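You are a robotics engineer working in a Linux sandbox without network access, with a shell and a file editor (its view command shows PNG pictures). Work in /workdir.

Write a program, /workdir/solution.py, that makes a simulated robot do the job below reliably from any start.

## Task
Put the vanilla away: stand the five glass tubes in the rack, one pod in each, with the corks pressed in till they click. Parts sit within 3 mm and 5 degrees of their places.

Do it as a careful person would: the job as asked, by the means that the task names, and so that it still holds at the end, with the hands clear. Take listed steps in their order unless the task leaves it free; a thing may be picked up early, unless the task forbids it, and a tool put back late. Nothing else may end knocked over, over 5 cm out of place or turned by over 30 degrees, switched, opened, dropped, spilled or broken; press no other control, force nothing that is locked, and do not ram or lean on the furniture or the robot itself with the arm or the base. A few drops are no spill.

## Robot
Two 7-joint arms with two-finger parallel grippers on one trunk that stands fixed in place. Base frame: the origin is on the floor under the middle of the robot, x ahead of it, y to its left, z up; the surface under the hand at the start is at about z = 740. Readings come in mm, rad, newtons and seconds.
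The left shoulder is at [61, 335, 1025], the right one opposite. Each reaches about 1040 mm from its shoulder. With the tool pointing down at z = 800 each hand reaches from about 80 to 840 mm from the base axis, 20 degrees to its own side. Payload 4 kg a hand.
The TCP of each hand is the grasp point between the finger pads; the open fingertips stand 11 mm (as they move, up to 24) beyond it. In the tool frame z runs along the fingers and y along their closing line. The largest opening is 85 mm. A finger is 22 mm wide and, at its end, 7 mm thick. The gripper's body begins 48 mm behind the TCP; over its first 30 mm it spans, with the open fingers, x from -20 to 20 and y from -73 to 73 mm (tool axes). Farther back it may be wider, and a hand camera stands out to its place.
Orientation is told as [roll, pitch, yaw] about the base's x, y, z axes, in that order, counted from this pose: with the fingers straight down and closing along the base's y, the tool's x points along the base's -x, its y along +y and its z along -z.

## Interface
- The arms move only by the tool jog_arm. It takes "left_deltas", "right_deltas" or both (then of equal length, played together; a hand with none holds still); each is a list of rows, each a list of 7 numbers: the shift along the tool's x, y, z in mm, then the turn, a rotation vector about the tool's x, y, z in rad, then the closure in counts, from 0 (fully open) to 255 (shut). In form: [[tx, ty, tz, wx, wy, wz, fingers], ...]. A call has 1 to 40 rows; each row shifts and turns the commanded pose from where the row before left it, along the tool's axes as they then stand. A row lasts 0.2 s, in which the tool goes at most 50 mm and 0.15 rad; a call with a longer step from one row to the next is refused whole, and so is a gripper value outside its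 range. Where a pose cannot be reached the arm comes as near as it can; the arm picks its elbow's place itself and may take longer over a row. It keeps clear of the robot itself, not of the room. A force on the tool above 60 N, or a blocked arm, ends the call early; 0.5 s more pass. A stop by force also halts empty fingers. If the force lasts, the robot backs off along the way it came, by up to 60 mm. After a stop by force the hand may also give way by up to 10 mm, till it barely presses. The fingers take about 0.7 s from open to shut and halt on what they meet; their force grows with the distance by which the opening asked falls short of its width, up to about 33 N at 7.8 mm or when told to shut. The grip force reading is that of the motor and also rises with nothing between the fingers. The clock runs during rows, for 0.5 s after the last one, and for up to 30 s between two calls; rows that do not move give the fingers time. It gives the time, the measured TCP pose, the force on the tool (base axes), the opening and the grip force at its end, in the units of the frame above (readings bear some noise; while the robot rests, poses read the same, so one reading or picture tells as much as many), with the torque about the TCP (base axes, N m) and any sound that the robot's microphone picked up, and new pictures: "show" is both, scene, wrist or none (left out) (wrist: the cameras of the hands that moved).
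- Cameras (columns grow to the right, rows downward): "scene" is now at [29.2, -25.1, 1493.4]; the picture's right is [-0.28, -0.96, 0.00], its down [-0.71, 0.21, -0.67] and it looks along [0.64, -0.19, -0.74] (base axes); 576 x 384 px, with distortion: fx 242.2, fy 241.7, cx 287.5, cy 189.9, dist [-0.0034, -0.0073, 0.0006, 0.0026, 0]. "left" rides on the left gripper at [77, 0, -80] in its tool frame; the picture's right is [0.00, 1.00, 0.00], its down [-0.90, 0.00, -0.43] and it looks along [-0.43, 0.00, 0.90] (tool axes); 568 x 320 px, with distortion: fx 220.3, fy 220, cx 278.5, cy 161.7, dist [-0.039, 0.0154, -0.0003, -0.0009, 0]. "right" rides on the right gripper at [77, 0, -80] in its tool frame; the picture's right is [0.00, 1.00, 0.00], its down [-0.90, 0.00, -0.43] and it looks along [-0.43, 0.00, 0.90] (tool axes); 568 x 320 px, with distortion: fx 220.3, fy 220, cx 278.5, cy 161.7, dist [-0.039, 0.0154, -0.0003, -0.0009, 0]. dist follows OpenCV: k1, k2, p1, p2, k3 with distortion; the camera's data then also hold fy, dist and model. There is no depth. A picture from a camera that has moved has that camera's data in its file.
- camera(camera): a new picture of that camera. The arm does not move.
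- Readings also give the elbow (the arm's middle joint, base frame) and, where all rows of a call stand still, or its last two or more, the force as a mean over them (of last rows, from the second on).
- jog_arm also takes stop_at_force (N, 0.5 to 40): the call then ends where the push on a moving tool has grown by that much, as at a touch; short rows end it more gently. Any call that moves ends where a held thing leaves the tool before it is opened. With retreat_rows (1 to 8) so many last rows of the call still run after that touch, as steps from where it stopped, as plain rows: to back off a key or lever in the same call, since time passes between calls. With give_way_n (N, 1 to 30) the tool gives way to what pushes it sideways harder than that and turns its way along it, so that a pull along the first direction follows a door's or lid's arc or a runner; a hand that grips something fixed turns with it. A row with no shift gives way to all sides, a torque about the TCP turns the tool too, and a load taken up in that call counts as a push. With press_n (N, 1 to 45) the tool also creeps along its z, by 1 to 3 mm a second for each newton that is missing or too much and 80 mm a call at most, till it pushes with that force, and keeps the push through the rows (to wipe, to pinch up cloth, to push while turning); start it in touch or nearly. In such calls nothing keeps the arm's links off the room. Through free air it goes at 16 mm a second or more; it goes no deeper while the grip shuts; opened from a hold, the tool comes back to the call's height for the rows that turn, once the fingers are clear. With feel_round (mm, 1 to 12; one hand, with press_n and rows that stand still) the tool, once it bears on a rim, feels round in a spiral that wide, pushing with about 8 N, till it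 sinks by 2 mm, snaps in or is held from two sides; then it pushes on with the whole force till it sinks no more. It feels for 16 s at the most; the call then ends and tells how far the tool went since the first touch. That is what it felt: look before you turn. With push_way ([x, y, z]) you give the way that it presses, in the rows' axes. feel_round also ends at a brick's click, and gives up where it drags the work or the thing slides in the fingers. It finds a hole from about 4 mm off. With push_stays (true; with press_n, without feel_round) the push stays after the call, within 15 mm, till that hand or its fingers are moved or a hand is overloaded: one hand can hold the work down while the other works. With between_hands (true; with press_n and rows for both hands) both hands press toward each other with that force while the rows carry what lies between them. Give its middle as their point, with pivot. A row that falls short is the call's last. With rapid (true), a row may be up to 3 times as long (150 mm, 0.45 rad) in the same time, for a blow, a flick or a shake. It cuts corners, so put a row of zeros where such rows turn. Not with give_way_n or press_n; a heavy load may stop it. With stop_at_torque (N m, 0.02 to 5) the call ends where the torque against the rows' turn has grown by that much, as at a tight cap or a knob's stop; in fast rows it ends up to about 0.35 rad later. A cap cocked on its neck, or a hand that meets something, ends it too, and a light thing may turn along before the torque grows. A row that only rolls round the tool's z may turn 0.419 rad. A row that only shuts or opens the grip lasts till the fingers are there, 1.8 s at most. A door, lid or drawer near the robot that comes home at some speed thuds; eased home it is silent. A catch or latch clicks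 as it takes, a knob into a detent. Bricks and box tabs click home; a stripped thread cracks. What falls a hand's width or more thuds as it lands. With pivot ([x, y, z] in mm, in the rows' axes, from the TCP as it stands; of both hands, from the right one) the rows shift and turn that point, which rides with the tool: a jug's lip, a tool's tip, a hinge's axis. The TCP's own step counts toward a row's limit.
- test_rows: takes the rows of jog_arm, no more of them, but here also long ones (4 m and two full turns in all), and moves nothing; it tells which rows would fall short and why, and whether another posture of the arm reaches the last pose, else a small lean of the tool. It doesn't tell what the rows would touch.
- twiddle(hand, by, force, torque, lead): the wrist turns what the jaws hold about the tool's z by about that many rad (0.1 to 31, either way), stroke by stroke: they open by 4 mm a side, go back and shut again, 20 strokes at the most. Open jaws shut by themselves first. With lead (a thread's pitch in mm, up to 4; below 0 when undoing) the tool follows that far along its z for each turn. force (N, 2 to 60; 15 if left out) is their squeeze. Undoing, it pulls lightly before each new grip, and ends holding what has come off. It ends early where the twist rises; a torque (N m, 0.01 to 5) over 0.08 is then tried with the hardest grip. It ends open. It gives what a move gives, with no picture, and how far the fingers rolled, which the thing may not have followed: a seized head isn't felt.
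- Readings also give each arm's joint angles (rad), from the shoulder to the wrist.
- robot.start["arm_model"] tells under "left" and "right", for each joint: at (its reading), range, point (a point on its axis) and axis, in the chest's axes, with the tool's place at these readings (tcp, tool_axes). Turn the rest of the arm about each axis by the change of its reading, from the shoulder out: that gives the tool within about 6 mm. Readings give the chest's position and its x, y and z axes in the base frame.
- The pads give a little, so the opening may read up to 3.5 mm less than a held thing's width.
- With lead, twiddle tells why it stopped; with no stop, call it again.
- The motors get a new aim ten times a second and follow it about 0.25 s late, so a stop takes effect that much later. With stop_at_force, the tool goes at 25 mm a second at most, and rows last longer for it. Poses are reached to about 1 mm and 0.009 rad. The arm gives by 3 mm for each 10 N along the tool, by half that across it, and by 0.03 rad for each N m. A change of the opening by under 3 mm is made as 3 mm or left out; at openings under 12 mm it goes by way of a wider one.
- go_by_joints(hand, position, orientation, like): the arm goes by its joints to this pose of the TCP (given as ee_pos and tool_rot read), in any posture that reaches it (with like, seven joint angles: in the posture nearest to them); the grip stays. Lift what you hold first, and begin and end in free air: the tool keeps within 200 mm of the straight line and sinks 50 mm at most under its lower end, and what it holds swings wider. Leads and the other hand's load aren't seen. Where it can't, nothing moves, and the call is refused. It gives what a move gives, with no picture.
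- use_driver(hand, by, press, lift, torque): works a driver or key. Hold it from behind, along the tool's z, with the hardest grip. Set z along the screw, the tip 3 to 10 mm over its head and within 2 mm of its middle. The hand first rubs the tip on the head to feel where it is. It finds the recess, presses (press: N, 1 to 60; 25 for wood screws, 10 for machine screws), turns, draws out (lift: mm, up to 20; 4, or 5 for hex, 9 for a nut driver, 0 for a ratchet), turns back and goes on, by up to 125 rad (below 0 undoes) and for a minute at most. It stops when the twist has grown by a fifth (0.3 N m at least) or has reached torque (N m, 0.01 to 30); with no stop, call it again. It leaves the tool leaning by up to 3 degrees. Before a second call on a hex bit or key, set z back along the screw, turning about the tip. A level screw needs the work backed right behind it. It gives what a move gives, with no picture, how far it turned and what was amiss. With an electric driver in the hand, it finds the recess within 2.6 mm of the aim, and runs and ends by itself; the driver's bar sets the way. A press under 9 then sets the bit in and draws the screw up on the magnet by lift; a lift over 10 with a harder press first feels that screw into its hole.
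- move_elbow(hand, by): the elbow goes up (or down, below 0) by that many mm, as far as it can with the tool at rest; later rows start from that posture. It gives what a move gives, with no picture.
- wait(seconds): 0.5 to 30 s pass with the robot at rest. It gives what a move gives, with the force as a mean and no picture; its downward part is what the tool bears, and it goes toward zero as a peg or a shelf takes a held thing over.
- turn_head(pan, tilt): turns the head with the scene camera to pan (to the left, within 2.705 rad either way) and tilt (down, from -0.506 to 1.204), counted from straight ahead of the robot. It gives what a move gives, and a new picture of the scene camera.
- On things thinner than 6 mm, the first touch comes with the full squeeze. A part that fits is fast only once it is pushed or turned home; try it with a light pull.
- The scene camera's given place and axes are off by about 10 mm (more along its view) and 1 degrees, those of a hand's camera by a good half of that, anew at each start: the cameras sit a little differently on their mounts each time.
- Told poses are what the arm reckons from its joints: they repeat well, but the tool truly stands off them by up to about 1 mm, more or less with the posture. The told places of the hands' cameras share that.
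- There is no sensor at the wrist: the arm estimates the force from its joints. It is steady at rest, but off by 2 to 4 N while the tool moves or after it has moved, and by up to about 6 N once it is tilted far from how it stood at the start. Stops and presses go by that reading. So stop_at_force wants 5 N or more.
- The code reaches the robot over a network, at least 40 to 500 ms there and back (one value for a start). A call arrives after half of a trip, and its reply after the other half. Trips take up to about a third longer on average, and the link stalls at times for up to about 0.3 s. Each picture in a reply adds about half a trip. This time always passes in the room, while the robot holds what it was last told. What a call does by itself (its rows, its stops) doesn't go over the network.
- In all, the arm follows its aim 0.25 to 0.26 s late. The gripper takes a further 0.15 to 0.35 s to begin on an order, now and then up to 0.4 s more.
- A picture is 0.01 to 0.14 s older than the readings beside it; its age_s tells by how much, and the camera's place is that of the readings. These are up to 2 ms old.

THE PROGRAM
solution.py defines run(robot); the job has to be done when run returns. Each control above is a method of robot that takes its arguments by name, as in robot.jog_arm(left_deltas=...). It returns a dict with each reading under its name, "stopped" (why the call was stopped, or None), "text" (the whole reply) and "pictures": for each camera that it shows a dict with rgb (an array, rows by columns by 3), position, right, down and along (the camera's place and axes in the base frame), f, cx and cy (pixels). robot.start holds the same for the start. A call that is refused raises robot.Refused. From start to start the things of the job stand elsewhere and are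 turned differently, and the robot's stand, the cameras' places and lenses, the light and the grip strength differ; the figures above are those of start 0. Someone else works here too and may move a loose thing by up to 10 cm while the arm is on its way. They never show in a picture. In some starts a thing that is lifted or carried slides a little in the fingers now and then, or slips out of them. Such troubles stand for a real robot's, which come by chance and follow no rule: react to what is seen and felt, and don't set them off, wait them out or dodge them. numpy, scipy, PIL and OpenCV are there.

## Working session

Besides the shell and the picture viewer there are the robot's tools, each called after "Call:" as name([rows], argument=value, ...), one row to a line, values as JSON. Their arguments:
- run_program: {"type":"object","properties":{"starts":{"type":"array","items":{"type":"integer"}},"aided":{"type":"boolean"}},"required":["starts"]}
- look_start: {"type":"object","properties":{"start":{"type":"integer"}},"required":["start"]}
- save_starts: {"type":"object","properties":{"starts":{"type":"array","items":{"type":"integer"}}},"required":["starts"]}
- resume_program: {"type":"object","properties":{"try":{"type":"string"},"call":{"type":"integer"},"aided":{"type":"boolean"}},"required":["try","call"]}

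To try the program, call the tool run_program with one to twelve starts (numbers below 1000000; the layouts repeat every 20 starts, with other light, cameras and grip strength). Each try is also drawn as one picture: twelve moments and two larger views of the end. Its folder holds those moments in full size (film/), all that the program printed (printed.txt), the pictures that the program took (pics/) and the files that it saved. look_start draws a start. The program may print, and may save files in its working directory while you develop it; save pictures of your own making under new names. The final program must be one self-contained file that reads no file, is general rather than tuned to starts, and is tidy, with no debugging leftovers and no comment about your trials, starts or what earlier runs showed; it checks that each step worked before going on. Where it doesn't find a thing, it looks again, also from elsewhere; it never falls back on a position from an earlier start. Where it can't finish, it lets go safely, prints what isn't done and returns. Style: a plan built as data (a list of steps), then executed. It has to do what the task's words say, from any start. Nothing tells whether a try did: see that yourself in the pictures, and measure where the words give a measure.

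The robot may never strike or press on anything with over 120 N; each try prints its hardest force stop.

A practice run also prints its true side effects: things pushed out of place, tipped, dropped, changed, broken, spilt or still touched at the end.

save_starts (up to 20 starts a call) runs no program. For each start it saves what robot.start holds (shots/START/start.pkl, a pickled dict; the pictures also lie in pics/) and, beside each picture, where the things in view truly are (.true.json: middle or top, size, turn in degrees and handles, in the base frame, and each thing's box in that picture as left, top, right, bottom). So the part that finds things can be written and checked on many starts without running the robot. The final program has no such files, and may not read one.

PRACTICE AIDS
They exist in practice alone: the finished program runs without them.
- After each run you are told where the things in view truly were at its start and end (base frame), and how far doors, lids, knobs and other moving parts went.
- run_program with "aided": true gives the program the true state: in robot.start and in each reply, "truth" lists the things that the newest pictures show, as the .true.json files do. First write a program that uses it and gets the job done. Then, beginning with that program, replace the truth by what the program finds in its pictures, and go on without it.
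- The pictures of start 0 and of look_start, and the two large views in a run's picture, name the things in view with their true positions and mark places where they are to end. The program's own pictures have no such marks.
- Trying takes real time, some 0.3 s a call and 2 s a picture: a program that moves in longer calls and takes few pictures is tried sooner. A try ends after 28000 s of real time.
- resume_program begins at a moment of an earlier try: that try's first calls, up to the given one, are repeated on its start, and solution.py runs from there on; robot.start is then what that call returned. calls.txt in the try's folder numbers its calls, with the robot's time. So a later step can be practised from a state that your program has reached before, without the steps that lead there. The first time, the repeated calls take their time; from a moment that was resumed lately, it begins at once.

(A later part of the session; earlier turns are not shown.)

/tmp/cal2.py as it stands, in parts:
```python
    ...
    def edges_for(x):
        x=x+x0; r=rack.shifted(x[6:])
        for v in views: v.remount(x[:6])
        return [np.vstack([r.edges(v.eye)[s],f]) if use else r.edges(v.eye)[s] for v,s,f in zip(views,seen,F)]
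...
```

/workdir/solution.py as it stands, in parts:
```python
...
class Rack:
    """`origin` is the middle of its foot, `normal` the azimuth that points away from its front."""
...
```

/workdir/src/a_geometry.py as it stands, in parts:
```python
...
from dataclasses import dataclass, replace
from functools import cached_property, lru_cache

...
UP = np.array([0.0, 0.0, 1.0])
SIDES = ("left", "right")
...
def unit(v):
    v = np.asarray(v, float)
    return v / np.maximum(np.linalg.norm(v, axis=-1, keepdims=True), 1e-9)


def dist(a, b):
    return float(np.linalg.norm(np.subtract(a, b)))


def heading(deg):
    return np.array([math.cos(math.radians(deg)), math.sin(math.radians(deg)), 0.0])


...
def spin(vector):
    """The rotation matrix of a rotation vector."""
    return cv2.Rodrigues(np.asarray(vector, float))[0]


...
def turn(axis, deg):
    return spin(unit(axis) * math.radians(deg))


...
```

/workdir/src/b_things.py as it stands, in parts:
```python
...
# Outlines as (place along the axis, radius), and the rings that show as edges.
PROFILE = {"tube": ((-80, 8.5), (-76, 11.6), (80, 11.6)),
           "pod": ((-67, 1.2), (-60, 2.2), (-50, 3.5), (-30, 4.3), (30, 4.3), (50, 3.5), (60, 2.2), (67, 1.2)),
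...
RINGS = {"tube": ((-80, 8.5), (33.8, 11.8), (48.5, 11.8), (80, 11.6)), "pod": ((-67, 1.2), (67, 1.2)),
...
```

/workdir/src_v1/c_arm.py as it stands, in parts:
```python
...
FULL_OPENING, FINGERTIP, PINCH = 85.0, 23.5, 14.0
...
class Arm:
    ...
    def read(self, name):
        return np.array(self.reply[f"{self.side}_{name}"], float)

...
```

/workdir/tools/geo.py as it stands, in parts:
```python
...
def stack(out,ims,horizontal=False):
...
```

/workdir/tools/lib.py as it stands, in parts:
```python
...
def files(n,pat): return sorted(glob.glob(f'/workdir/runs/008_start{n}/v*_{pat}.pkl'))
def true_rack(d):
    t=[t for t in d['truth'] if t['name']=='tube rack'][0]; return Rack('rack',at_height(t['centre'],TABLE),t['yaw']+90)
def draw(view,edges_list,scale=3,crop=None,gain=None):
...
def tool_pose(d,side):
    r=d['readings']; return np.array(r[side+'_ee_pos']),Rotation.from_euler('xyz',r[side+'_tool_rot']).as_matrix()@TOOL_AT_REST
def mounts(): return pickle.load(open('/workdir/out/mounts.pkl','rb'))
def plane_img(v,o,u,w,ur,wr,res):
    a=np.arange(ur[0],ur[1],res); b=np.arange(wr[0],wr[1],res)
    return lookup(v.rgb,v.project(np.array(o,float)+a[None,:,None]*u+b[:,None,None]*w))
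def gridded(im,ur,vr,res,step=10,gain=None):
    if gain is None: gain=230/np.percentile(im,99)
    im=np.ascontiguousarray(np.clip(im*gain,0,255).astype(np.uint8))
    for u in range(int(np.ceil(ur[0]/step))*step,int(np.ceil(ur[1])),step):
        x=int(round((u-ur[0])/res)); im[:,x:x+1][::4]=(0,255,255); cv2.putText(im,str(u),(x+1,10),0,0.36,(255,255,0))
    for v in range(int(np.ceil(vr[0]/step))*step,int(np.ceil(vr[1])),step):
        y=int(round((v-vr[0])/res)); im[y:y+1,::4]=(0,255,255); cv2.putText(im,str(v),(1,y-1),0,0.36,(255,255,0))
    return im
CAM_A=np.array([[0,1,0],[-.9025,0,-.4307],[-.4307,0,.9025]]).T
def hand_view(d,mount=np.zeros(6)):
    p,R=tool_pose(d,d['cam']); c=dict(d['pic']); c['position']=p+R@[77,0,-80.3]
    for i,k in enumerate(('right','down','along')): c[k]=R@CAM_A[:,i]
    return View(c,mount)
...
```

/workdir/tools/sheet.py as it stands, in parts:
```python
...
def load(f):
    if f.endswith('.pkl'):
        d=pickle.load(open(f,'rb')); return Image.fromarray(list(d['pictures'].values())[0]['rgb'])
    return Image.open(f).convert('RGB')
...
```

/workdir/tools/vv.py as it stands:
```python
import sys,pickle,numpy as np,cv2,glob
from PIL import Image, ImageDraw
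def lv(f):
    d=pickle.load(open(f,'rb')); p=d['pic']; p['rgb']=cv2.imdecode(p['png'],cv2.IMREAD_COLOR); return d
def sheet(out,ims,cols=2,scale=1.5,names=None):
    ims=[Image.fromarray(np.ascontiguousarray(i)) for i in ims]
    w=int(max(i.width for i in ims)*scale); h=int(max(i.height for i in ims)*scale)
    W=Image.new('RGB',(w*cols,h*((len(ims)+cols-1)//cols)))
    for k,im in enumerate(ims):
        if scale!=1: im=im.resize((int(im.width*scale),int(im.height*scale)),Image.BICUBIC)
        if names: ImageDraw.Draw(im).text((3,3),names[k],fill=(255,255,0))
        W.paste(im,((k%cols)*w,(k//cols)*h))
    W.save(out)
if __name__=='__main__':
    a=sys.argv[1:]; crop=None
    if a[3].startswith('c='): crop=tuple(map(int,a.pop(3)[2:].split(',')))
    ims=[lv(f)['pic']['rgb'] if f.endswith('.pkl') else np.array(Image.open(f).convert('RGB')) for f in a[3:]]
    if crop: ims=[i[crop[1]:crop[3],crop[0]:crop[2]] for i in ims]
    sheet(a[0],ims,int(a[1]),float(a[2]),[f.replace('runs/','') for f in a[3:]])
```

View /workdir/out/b.png

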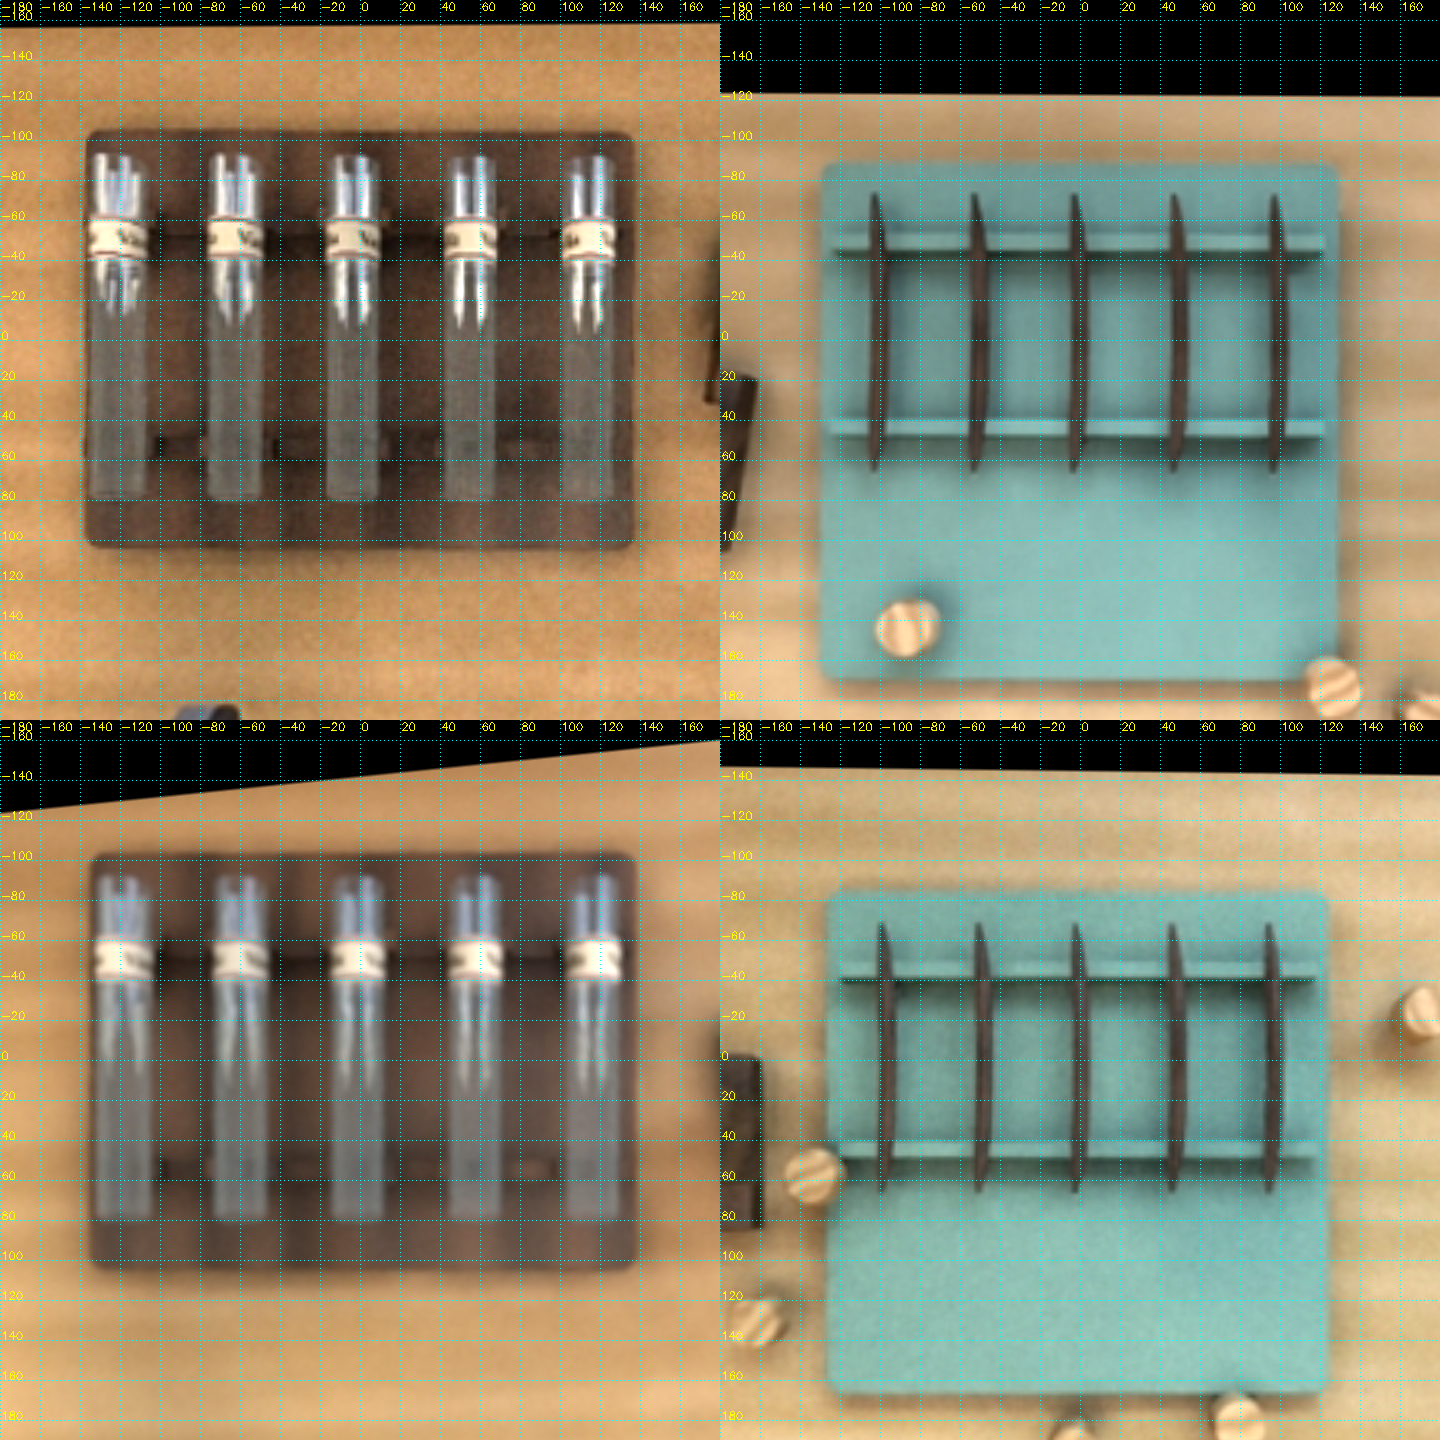

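```bash
cd /workdir; sed -i 's/"tube": ((-80, 8.5), (-76, 11.6), (80, 11.6))/"tube": ((-80, 8.5), (-76, 12.0), (80, 12.0))/; s/((-80, 8.5), (33.8, 11.8), (48.5, 11.8), (80, 11.6))/((-80, 8.5), (33.9, 12.3), (48.5, 12.3), (80, 11.9))/' src/b_things.py; python3 /tmp/p1.py | head -7
cat > /tmp/p4.py <<'EOF'
exec(open('/workdir/tools/lib.py').read())
from scipy.optimize import least_squares
M=mounts(); ims=[]
for n in (2,5,9,12):
    V=[hand_view(lv(f),M[n,s]) for s in SIDES for f in files(n,'calib_'+s)]
    r=true_rack(lv(files(n,'survey_scene')[0])); print(n,r.origin,r.normal)
    for v in (V[3],V[-1]):
        ims.append(gridded(plane_img(v,[0,0,740],np.array([0,-1.,0]),np.array([-1.,0,0]),(-400,400),(-1100,-600),1.4),(-400,400),(-1100,-600),1.4,50))
sheet('out/b.png',ims,2,1)
ims=[pickle.load(open(f'shots/{n}/start.pkl','rb'))['pictures']['scene']['rgb'][20:260,100:480] for n in range(20)]
sheet('out/a.png',ims,5,1,[str(n) for n in range(20)])
EOF
python3 /tmp/p4.py
```

```text
tube [-0.03 -0.1   0.12  0.02  0.45  0.01] [0.43 0.39 0.52 0.08 0.45 0.23] [1.11 1.3  1.4  0.23 1.09 0.43] support [0.73 0.8 ] [0.59 0.68]
 flank dr [[ 0.   -0.19 -0.15  0.08  0.04 -0.03  0.01  0.03  0.08  0.1   0.28  0.31  0.2   0.22]
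 [ 0.   -0.25 -0.26  0.06  0.07  0.02  0.01  0.06  0.07  0.15  0.29  0.26  0.24  0.22]]
 ring -80 8.5 dr,ds [-0.33  0.47] 38.0
 ring 33.9 12.3 dr,ds [0.08 0.23] 1428.0
 ring 48.5 12.3 dr,ds [0.13 0.24] 1407.0
 ring 80 11.9 dr,ds [-0.13 -0.17] 1478.0
2 [623.  47. 740.] -9.0
5 [648.  60. 740.] 0.0
9 [606.   5. 740.] 1.0
12 [540. -37. 740.] -3.0
```

View /workdir/out/b.png

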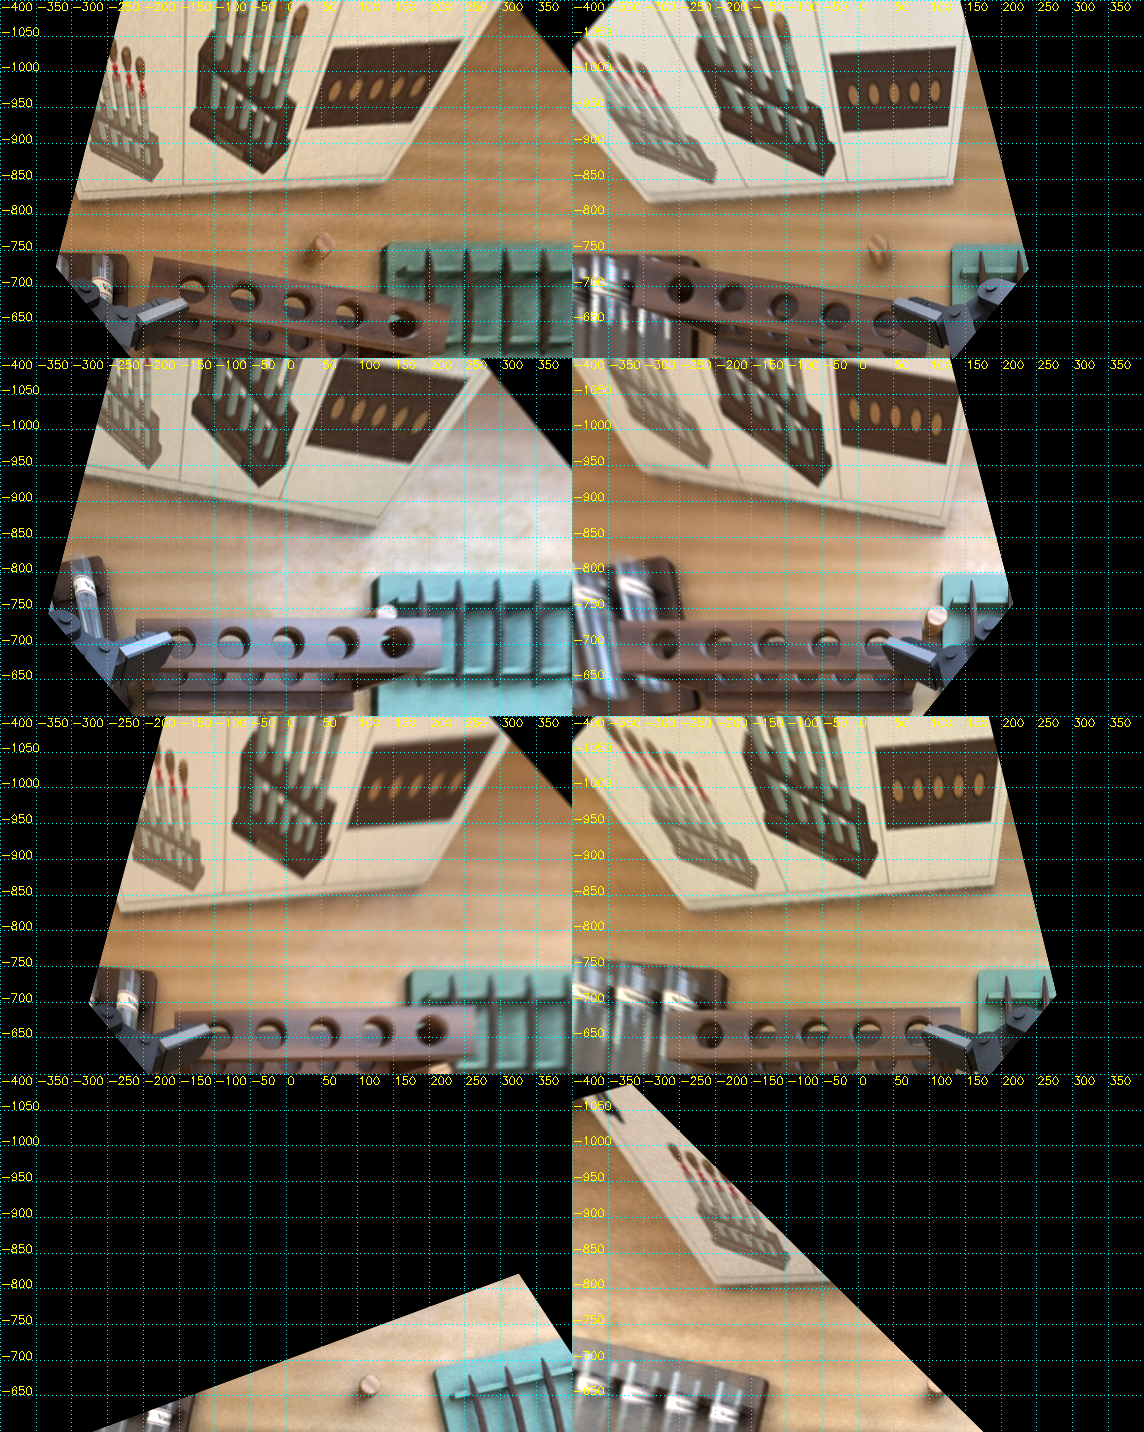

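```bash
cd /workdir; cat > /tmp/p5.py <<'EOF'
exec(open('/workdir/tools/lib.py').read())
from scipy.optimize import least_squares
d=lv(files(2,'survey_scene')[0]); v=View(d['pic'])
px=np.array([(205,137),(327,135),(331,41),(197,41)],float)
def f(x):
    o=np.array([x[0],x[1],740]); s=heading(x[2]+90); u=heading(x[2])*math.sin(x[3])+UP*math.cos(x[3])
    return (v.project(np.array([o+212*s,o-212*s,o-212*s+x[4]*u,o+212*s+x[4]*u]))-px).ravel()
r=least_squares(f,[830,80,0,.3,300]); print(r.x,np.degrees(r.x[3]),r.fun)
EOF
python3 /tmp/p5.py
cat > src/b_things.py <<'EOF'


# ---------------------------------------------------------------- the things (mm)

TABLE, BOARD = 740.0, 750.0
HOLE_PITCH, RACK_TOP, RACK_FLOOR, MOUTH = 48.0, 88.0, 18.0, 178.0
HALF_LENGTH = {"tube": 80.0, "pod": 67.0, "cork": 13.5}
RADIUS = {"tube": 11.7, "pod": 4.0, "cork": 13.3}
BOW = {"tube": 0.0, "pod": 3.4, "cork": 0.0}

# A part's outline as (place along the axis, radius), and the rings round it that show as edges.
PROFILE = {"tube": ((-80, 8.5), (-76, 11.9), (0, 12.0), (80, 12.2)),
           "pod": ((-67, 1.2), (-60, 2.2), (-50, 3.5), (-30, 4.3), (30, 4.3), (50, 3.5), (60, 2.2), (67, 1.2)),
           "cork": ((-13.5, 8.3), (-10, 9.3), (-2.5, 9.6), (-2.4, 13.3), (11, 13.3), (13.5, 12.1))}
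RINGS = {"tube": ((-80, 8.5), (34, 12.4), (48.6, 12.4), (80, 12.0)),
         "pod": ((-67, 1.2), (67, 1.2)),
         "cork": ((-13.5, 8.3), (-2.4, 13.3), (13.5, 12.1))}

# A fixture's boxes as (middle, half size); its x points away from the robot. The first ones show as edges.
BOXES = {"rack": (((0, 0, 83.5), (22, 135, 4.5)), ((0, 0, 9), (45, 135, 9)), ((0, 0, 21), (22, 135, 3)),
                  ((0, 129, 48.5), (22, 6, 30.5)), ((0, -129, 48.5), (22, 6, 30.5))),
         "tray": (((0, 0, 5), (104, 137, 5)),),
         "board": (((0, 0, 5), (129, 130, 5)), ((85, 0, 16), (4, 118, 6)), ((-3, 0, 16), (4, 118, 6))),
         "card": (((4, 0, 1), (4, 212, 1)), ((60, 0, 45), (60, 222, 45)), ((72, 0, 135), (48, 222, 45)),
                  ((84, 0, 235), (36, 222, 55)))}
EDGED_BOXES = {"rack": 2, "tray": 1, "board": 3, "card": 1}


def solid_gap(excess):
    return np.linalg.norm(np.maximum(excess, 0), axis=-1) + np.minimum(excess.max(axis=-1), 0)


def line_edge(a, b, pitch):
    """Points along a straight edge, each with its tangent."""
    n = max(1, round(dist(a, b) / pitch))
    points = a + np.outer((np.arange(n) + 0.5) / n, np.subtract(b, a))
    return np.stack([points, np.tile(unit(np.subtract(b, a)), (n, 1))], 1)


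def ring_edge(centre, radius, u, v, n):
    a = np.arange(n)[:, None] * 2 * math.pi / n
    return np.stack([centre + radius * (np.cos(a) * u + np.sin(a) * v), np.cos(a) * v - np.sin(a) * u], 1)


@lru_cache(maxsize=None)
def fixture_edges(kind):
    edges = []
    for middle, half in BOXES[kind][:EDGED_BOXES[kind]]:
        for axis, signs in product(range(3), product((1, -1), repeat=2)):
            ends = [middle + np.insert(signs, axis, end) * np.array(half, float) for end in (-1, 1)]
            edges.append(line_edge(*ends, 6.0))
    if kind == "rack":
        edges += [ring_edge([0, k * HOLE_PITCH, RACK_TOP], 14.5, *np.eye(3)[:2], 20) for k in range(-2, 3)]
    return np.vstack(edges)


@dataclass(eq=False)
class Fixture:
    """The rack, tray, board or card; `centre` is the middle of its foot, `normal` the azimuth of its x."""
    kind: str
    centre: np.ndarray
    normal: float

    def axes(self):
        return turn(UP, self.normal)

    def hole(self, k, height=RACK_TOP):
        """A point on the axis of the rack's hole k, counted from the right."""
        return self.centre + self.axes() @ [0, (k - 2) * HOLE_PITCH, height]

    def shifted(self, x):
        return Fixture(self.kind, self.centre + x[:3], self.normal + x[5])

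    def gap(self, points):
        local = (points - self.centre) @ self.axes()
        return np.min([solid_gap(np.abs(local - middle) - half) for middle, half in BOXES[self.kind]], 0)

    def edges(self, eye):
        return fixture_edges(self.kind) @ self.axes().T + [self.centre, np.zeros(3)]

    def face(self):
        """The height of the edges that mark it out from above."""
        middle, half = BOXES[self.kind][0]
        return self.centre[2] + middle[2] + half[2]


@dataclass(eq=False)
class Part:
    """A tube, pod or cork. `axis` points to the end that belongs on top, `side` is where a pod's ends bend to."""
    kind: str
    centre: np.ndarray
    axis: np.ndarray
    side: np.ndarray

    @classmethod
    def resting(cls, kind, centre, az=0.0, tilt=0.0):
        return cls(kind, np.array(centre, float), turn(heading(az + 90), tilt) @ UP, heading(az + 90))

    def along(self, s):
        bow = BOW[self.kind] * (np.square(s) / HALF_LENGTH[self.kind] ** 2 - 0.1)
        return self.centre + np.multiply.outer(s, self.axis) + np.multiply.outer(bow, self.side)

    @property
    def foot(self):
        return self.along(-HALF_LENGTH[self.kind])

    @property
    def top(self):
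        return self.along(HALF_LENGTH[self.kind])

    def from_tool(self, p, R):
        return Part(self.kind, p + R @ self.centre, R @ self.axis, R @ self.side)

    def to_tool(self, p, R):
        return self.from_tool(-R.T @ p, R.T)

    def shifted(self, x):
        """Moved by x[:3] mm and turned about its middle by x[3:] degrees."""
        R = spin(np.radians(x[3:]))
        return Part(self.kind, self.centre + x[:3], R @ self.axis, R @ self.side)

    def gap(self, points):
        s = (points - self.centre) @ self.axis
        across = np.linalg.norm(points - self.along(s), axis=-1) - np.interp(s, *zip(*PROFILE[self.kind]))
        return solid_gap(np.stack([across, np.abs(s) - HALF_LENGTH[self.kind]], -1))

    def cloud(self):
        half = HALF_LENGTH[self.kind]
        ring = ring_edge(0, RADIUS[self.kind], self.side, np.cross(self.axis, self.side), 4)[:, 0]
        return (self.along(np.linspace(-half, half, 9))[:, None] + ring).reshape(-1, 3)

    def edges(self, eye):
        """Its two flanks as seen from the eye, and its rings."""
        half, (places, radii) = HALF_LENGTH[self.kind], zip(*PROFILE[self.kind])
        toward = eye - self.centre - self.axis * ((eye - self.centre) @ self.axis)
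        facing = min(0.9, RADIUS[self.kind] / max(np.linalg.norm(toward), 1e-6))
        flank = np.cross(self.axis, unit(toward)) * math.sqrt(1 - facing ** 2)
        s = np.linspace(1.5 - half, half - 2.5, 9 if half < 20 else 28)[:, None] + [0, 0.01]
        edges = []
        for outward in (unit(toward) * facing + flank, unit(toward) * facing - flank):
            pair = self.along(s) + np.interp(s, places, radii)[..., None] * outward
            edges.append(np.stack([pair[:, 0], unit(pair[:, 1] - pair[:, 0])], 1))
        for place, radius in RINGS[self.kind]:
            count = 4 * math.ceil(radius / 2)
            edges.append(ring_edge(self.along(place), radius, self.side, np.cross(self.axis, self.side), count))
        return np.vstack(edges)

    def face(self):
        """The height of the edges that mark it out from above."""
        return self.centre[2] + HALF_LENGTH[self.kind] * (self.axis[2] > 0.9)


@dataclass(eq=False)
class Limb:
    """A rod with round ends that stands for a piece of an arm."""
    start: np.ndarray
    end: np.ndarray
    radius: float

    def gap(self, points):
        span = self.end - self.start
        s = np.clip((points - self.start) @ span / (span @ span), 0, 1)
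        return np.linalg.norm(points - self.start - s[..., None] * span, axis=-1) - self.radius
EOF
sed -i 's/^from functools import cached_property, lru_cache/from functools import cached_property, lru_cache\nfrom itertools import product/' src/a_geometry.py
cat > src/d_view.py <<'EOF'


# ---------------------------------------------------------------- pictures and edges

OPPONENT = np.array([[1, 1, 1], [4, -4, 0], [0, 4, -4]], np.float32) / 3
CAMERA_PLACE = np.array([77.0, 0.0, -80.3])
CAMERA_AXES = np.array([[0, 1, 0], [-0.9025, 0, -0.4307], [-0.4307, 0, 0.9025]]).T


def faint(brightness):
    """The slope in grey levels per pixel at which an edge counts half."""
    return 1.2 + 0.02 * brightness


def edginess(colour):
    """Each pixel's edge direction as a vector at twice the angle, of length 0 (flat) to 1 (clear edge)."""
    gx, gy = (cv2.Sobel(colour, cv2.CV_32F, *order, scale=1 / 8) for order in ((1, 0), (0, 1)))
    xx, xy, yy = (cv2.GaussianBlur(np.einsum("ijk,ijk->ij", a, b), (0, 0), 0.6)
                  for a, b in ((gx, gx), (gx, gy), (gy, gy)))
    return np.dstack([xx - yy, 2 * xy]) / (xx + yy + faint(colour[..., 0]) ** 2)[..., None]


def doubled(normals):
    return np.stack([normals[..., 0] ** 2 - normals[..., 1] ** 2, 2 * normals[..., 0] * normals[..., 1]], -1)


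def lookup(image, pixels):
    """The image's values at any array of pixels."""
    flat = pixels.reshape(-1, 2).astype(np.float32)
    rows = np.resize(flat, (len(flat) // 256 + 1, 256, 2))
    values = cv2.remap(image, rows, None, cv2.INTER_LINEAR)
    return values.reshape(-1, *image.shape[2:])[:len(flat)].reshape(*pixels.shape[:-1], *image.shape[2:])


class View:
    """A hand camera's picture, freed of distortion, with the tool's pose and opening at the time."""

    def __init__(self, picture, pose, opening, mount):
        self.K = np.array([[picture["f"], 0, picture["cx"]], [0, picture["fy"], picture["cy"]], [0, 0, 1]])
        self.size = picture["rgb"].shape[1::-1]
        maps = cv2.initUndistortRectifyMap(self.K, np.array(picture["dist"]), None, self.K, self.size, cv2.CV_32FC1)
        self.rgb = cv2.remap(picture["rgb"], *maps, cv2.INTER_CUBIC).astype(np.float32)
        self.colour = cv2.GaussianBlur(self.rgb @ OPPONENT.T, (0, 0), 0.7)
        self.sharp = edginess(self.colour)
        self.soft = cv2.GaussianBlur(self.sharp, (0, 0), 1.0)
        self.pose, self.opening = pose, opening
        self.remount(mount)

    def remount(self, mount):
        """Set the camera off its nominal place by a shift (mm) and a turn (degrees) in its own axes."""
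        p, R = self.pose
        self.eye = p + R @ (CAMERA_PLACE + CAMERA_AXES @ mount[:3])
        self.axes = R @ CAMERA_AXES @ spin(np.radians(mount[3:]))
        self.__dict__.pop("free", None)

    def project(self, points):
        local = (points - self.eye) @ (self.axes @ self.K.T)
        return local[..., :2] / np.maximum(local[..., 2:], 1.0)

    def trace(self, edges):
        """Pixels and unit normals of edge points."""
        pixels = self.project(edges[..., 0, :])
        way = unit(self.project(edges[..., 0, :] + 0.1 * edges[..., 1, :]) - pixels)
        return pixels, way[..., ::-1] * [1, -1]

    @cached_property
    def free(self):
        """1 where the picture shows the room, 0 at its border and on the hand's own fingers."""
        mask = np.zeros(self.size[::-1], np.float32)
        mask[4:-4, 4:-4] = 1
        (p, R), w = self.pose, self.opening / 2
        tip = FINGERTIP + 1 - 12 * (self.opening / FULL_OPENING) ** 3
        pad = list(product((-12, 12), (w, w + 8), (tip, tip - 40)))
        knuckle = list(product((-15, 15), (w + 3, w + 18), (tip - 22, tip - 60)))
        link = list(product((-15, 15), (w + 3, w + 33), (tip - 46,))) + list(product((-19, 19), (8, 75), (-70,)))
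        for corners, sign in product((pad, knuckle, link), (1, -1)):
            pixels = self.project(p + np.multiply(corners, [1, sign, 1]) @ R.T)
            cv2.fillConvexPoly(mask, cv2.convexHull(np.round(pixels).astype(np.int32)), 0)
        return mask

    def sees(self, points, solids=()):
        """Which points lie in the picture with neither the fingers nor the solids in front of them."""
        seen = lookup(self.free, self.project(points)) > 0.5
        steps = np.r_[0.002, 0.005, np.linspace(0.1, 0.97, 40) ** 2]
        rays = points[seen, None] + (self.eye - points[seen])[:, None] * steps[:, None]
        for solid in solids:
            clear = solid.gap(rays).min(-1) > -0.2
            seen[seen], rays = clear, rays[clear]
        return seen

    def support(self, edges, soft=False):
        """How well the picture bears out each edge point, from -1 to 1."""
        pixels, normals = self.trace(edges)
        return (lookup(self.soft if soft else self.sharp, pixels) * doubled(normals)).sum(-1)

    def nearest_edges(self, pixels, normals, reach):
        """For each point, the offset along its normal to the likeliest edge, and a weight for it."""
        offsets = np.arange(-math.ceil(2 * reach) - 1, math.ceil(2 * reach) + 1.1, 0.5)
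        line = pixels[:, None] + offsets[:, None] * normals[:, None]
        aside = normals[:, None, ::-1] * [1, -1]
        profile = sum(lookup(self.colour, line + s * aside) for s in (-1.5, 0, 1.5)) / 3
        slope = np.linalg.norm(np.gradient(profile, 0.5, axis=1), axis=-1)
        before, here, after = slope[:, :-2], slope[:, 1:-1], slope[:, 2:]
        peak = (here > before) & (here >= after)
        place = offsets[1:-1] + 0.25 * (after - before) / np.maximum(2 * here - before - after, 1e-6) * peak
        weight = peak * here ** 2 / (here ** 2 + (2 * faint(profile[:, 1:-1, 0])) ** 2)
        weight *= np.exp(-0.5 * (place / reach) ** 2)
        best = np.arange(len(pixels)), weight.argmax(1)
        return place[best], weight[best]


def align(views, edges_for, spread, reaches=(2, 2, 1.2, 1.2, 0.8, 0.8)):
    """The parameters for which the edges, one array for each view, lie best on the pictures' edges.

    They start at zero and are held near it according to `spread`.
    """
    def traced(x):
        return [view.trace(edges) for view, edges in zip(views, edges_for(x))]

    x, stiffness = np.zeros(len(spread)), np.diag(1 / np.square(spread, dtype=float))
    for reach in reaches:
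        nudged = [np.vstack([pixels for pixels, _ in traced(x + 0.01 * step)]) for step in np.eye(len(x))]
        now = traced(x)
        pixels, normals = (np.vstack(part) for part in zip(*now))
        offset, weight = np.hstack([view.nearest_edges(*trace, reach) for view, trace in zip(views, now)])
        J = np.column_stack([((moved - pixels) * normals).sum(1) / 0.01 for moved in nudged])
        base = weight
        for _ in range(4):
            step = np.linalg.solve(J.T * weight @ J + stiffness, J.T * weight @ offset - stiffness @ x)
            weight = base / (1 + ((J @ step - offset) / (0.6 * reach)) ** 2)
        x = x + step
    edges_for(x)
    return x
EOF
python3 - <<'EOF'
s=open('/workdir/tools/lib.py').read()
s=s.replace("return Rack('rack'","return Fixture('rack'")
i=s.index('CAM_A=');j=s.index('KIND =')
s=s[:i]+'''def hand_view(d,mount=np.zeros(6)):
    return View(d['pic'],tool_pose(d,d['cam']),d['readings'][d['cam']+'_width'],mount)
'''+s[j:]
open('/workdir/tools/lib.py','w').write(s)
EOF
cat > /tmp/p6.py <<'EOF'
exec(open('/workdir/tools/lib.py').read())
M=mounts(); ims=[]
for n,pat in ((2,'survey_left'),(5,'pre_tube_left'),(7,'held_tube_left'),(9,'held_pod_right'),(10,'at_pod_right'),(11,'held_cork_right')):
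    d=lv(files(n,pat)[0]); v=hand_view(d,M[n,d['cam']]); im=np.clip(v.rgb*2,0,255).astype(np.uint8)
    e=cv2.morphologyEx(v.free,cv2.MORPH_GRADIENT,np.ones((2,2)))>0; im[e]=(0,255,0); ims.append(im[130:])
sheet('out/a.png',ims,2,1.4)
EOF
python3 /tmp/p6.py
```

```text
[821.1  106.68   2.71   0.6  300.65] 34.481008923391656 [ 0.33 -0.58  0.27  0.62 -0.36 -0.32 -0.19  0.32]
```

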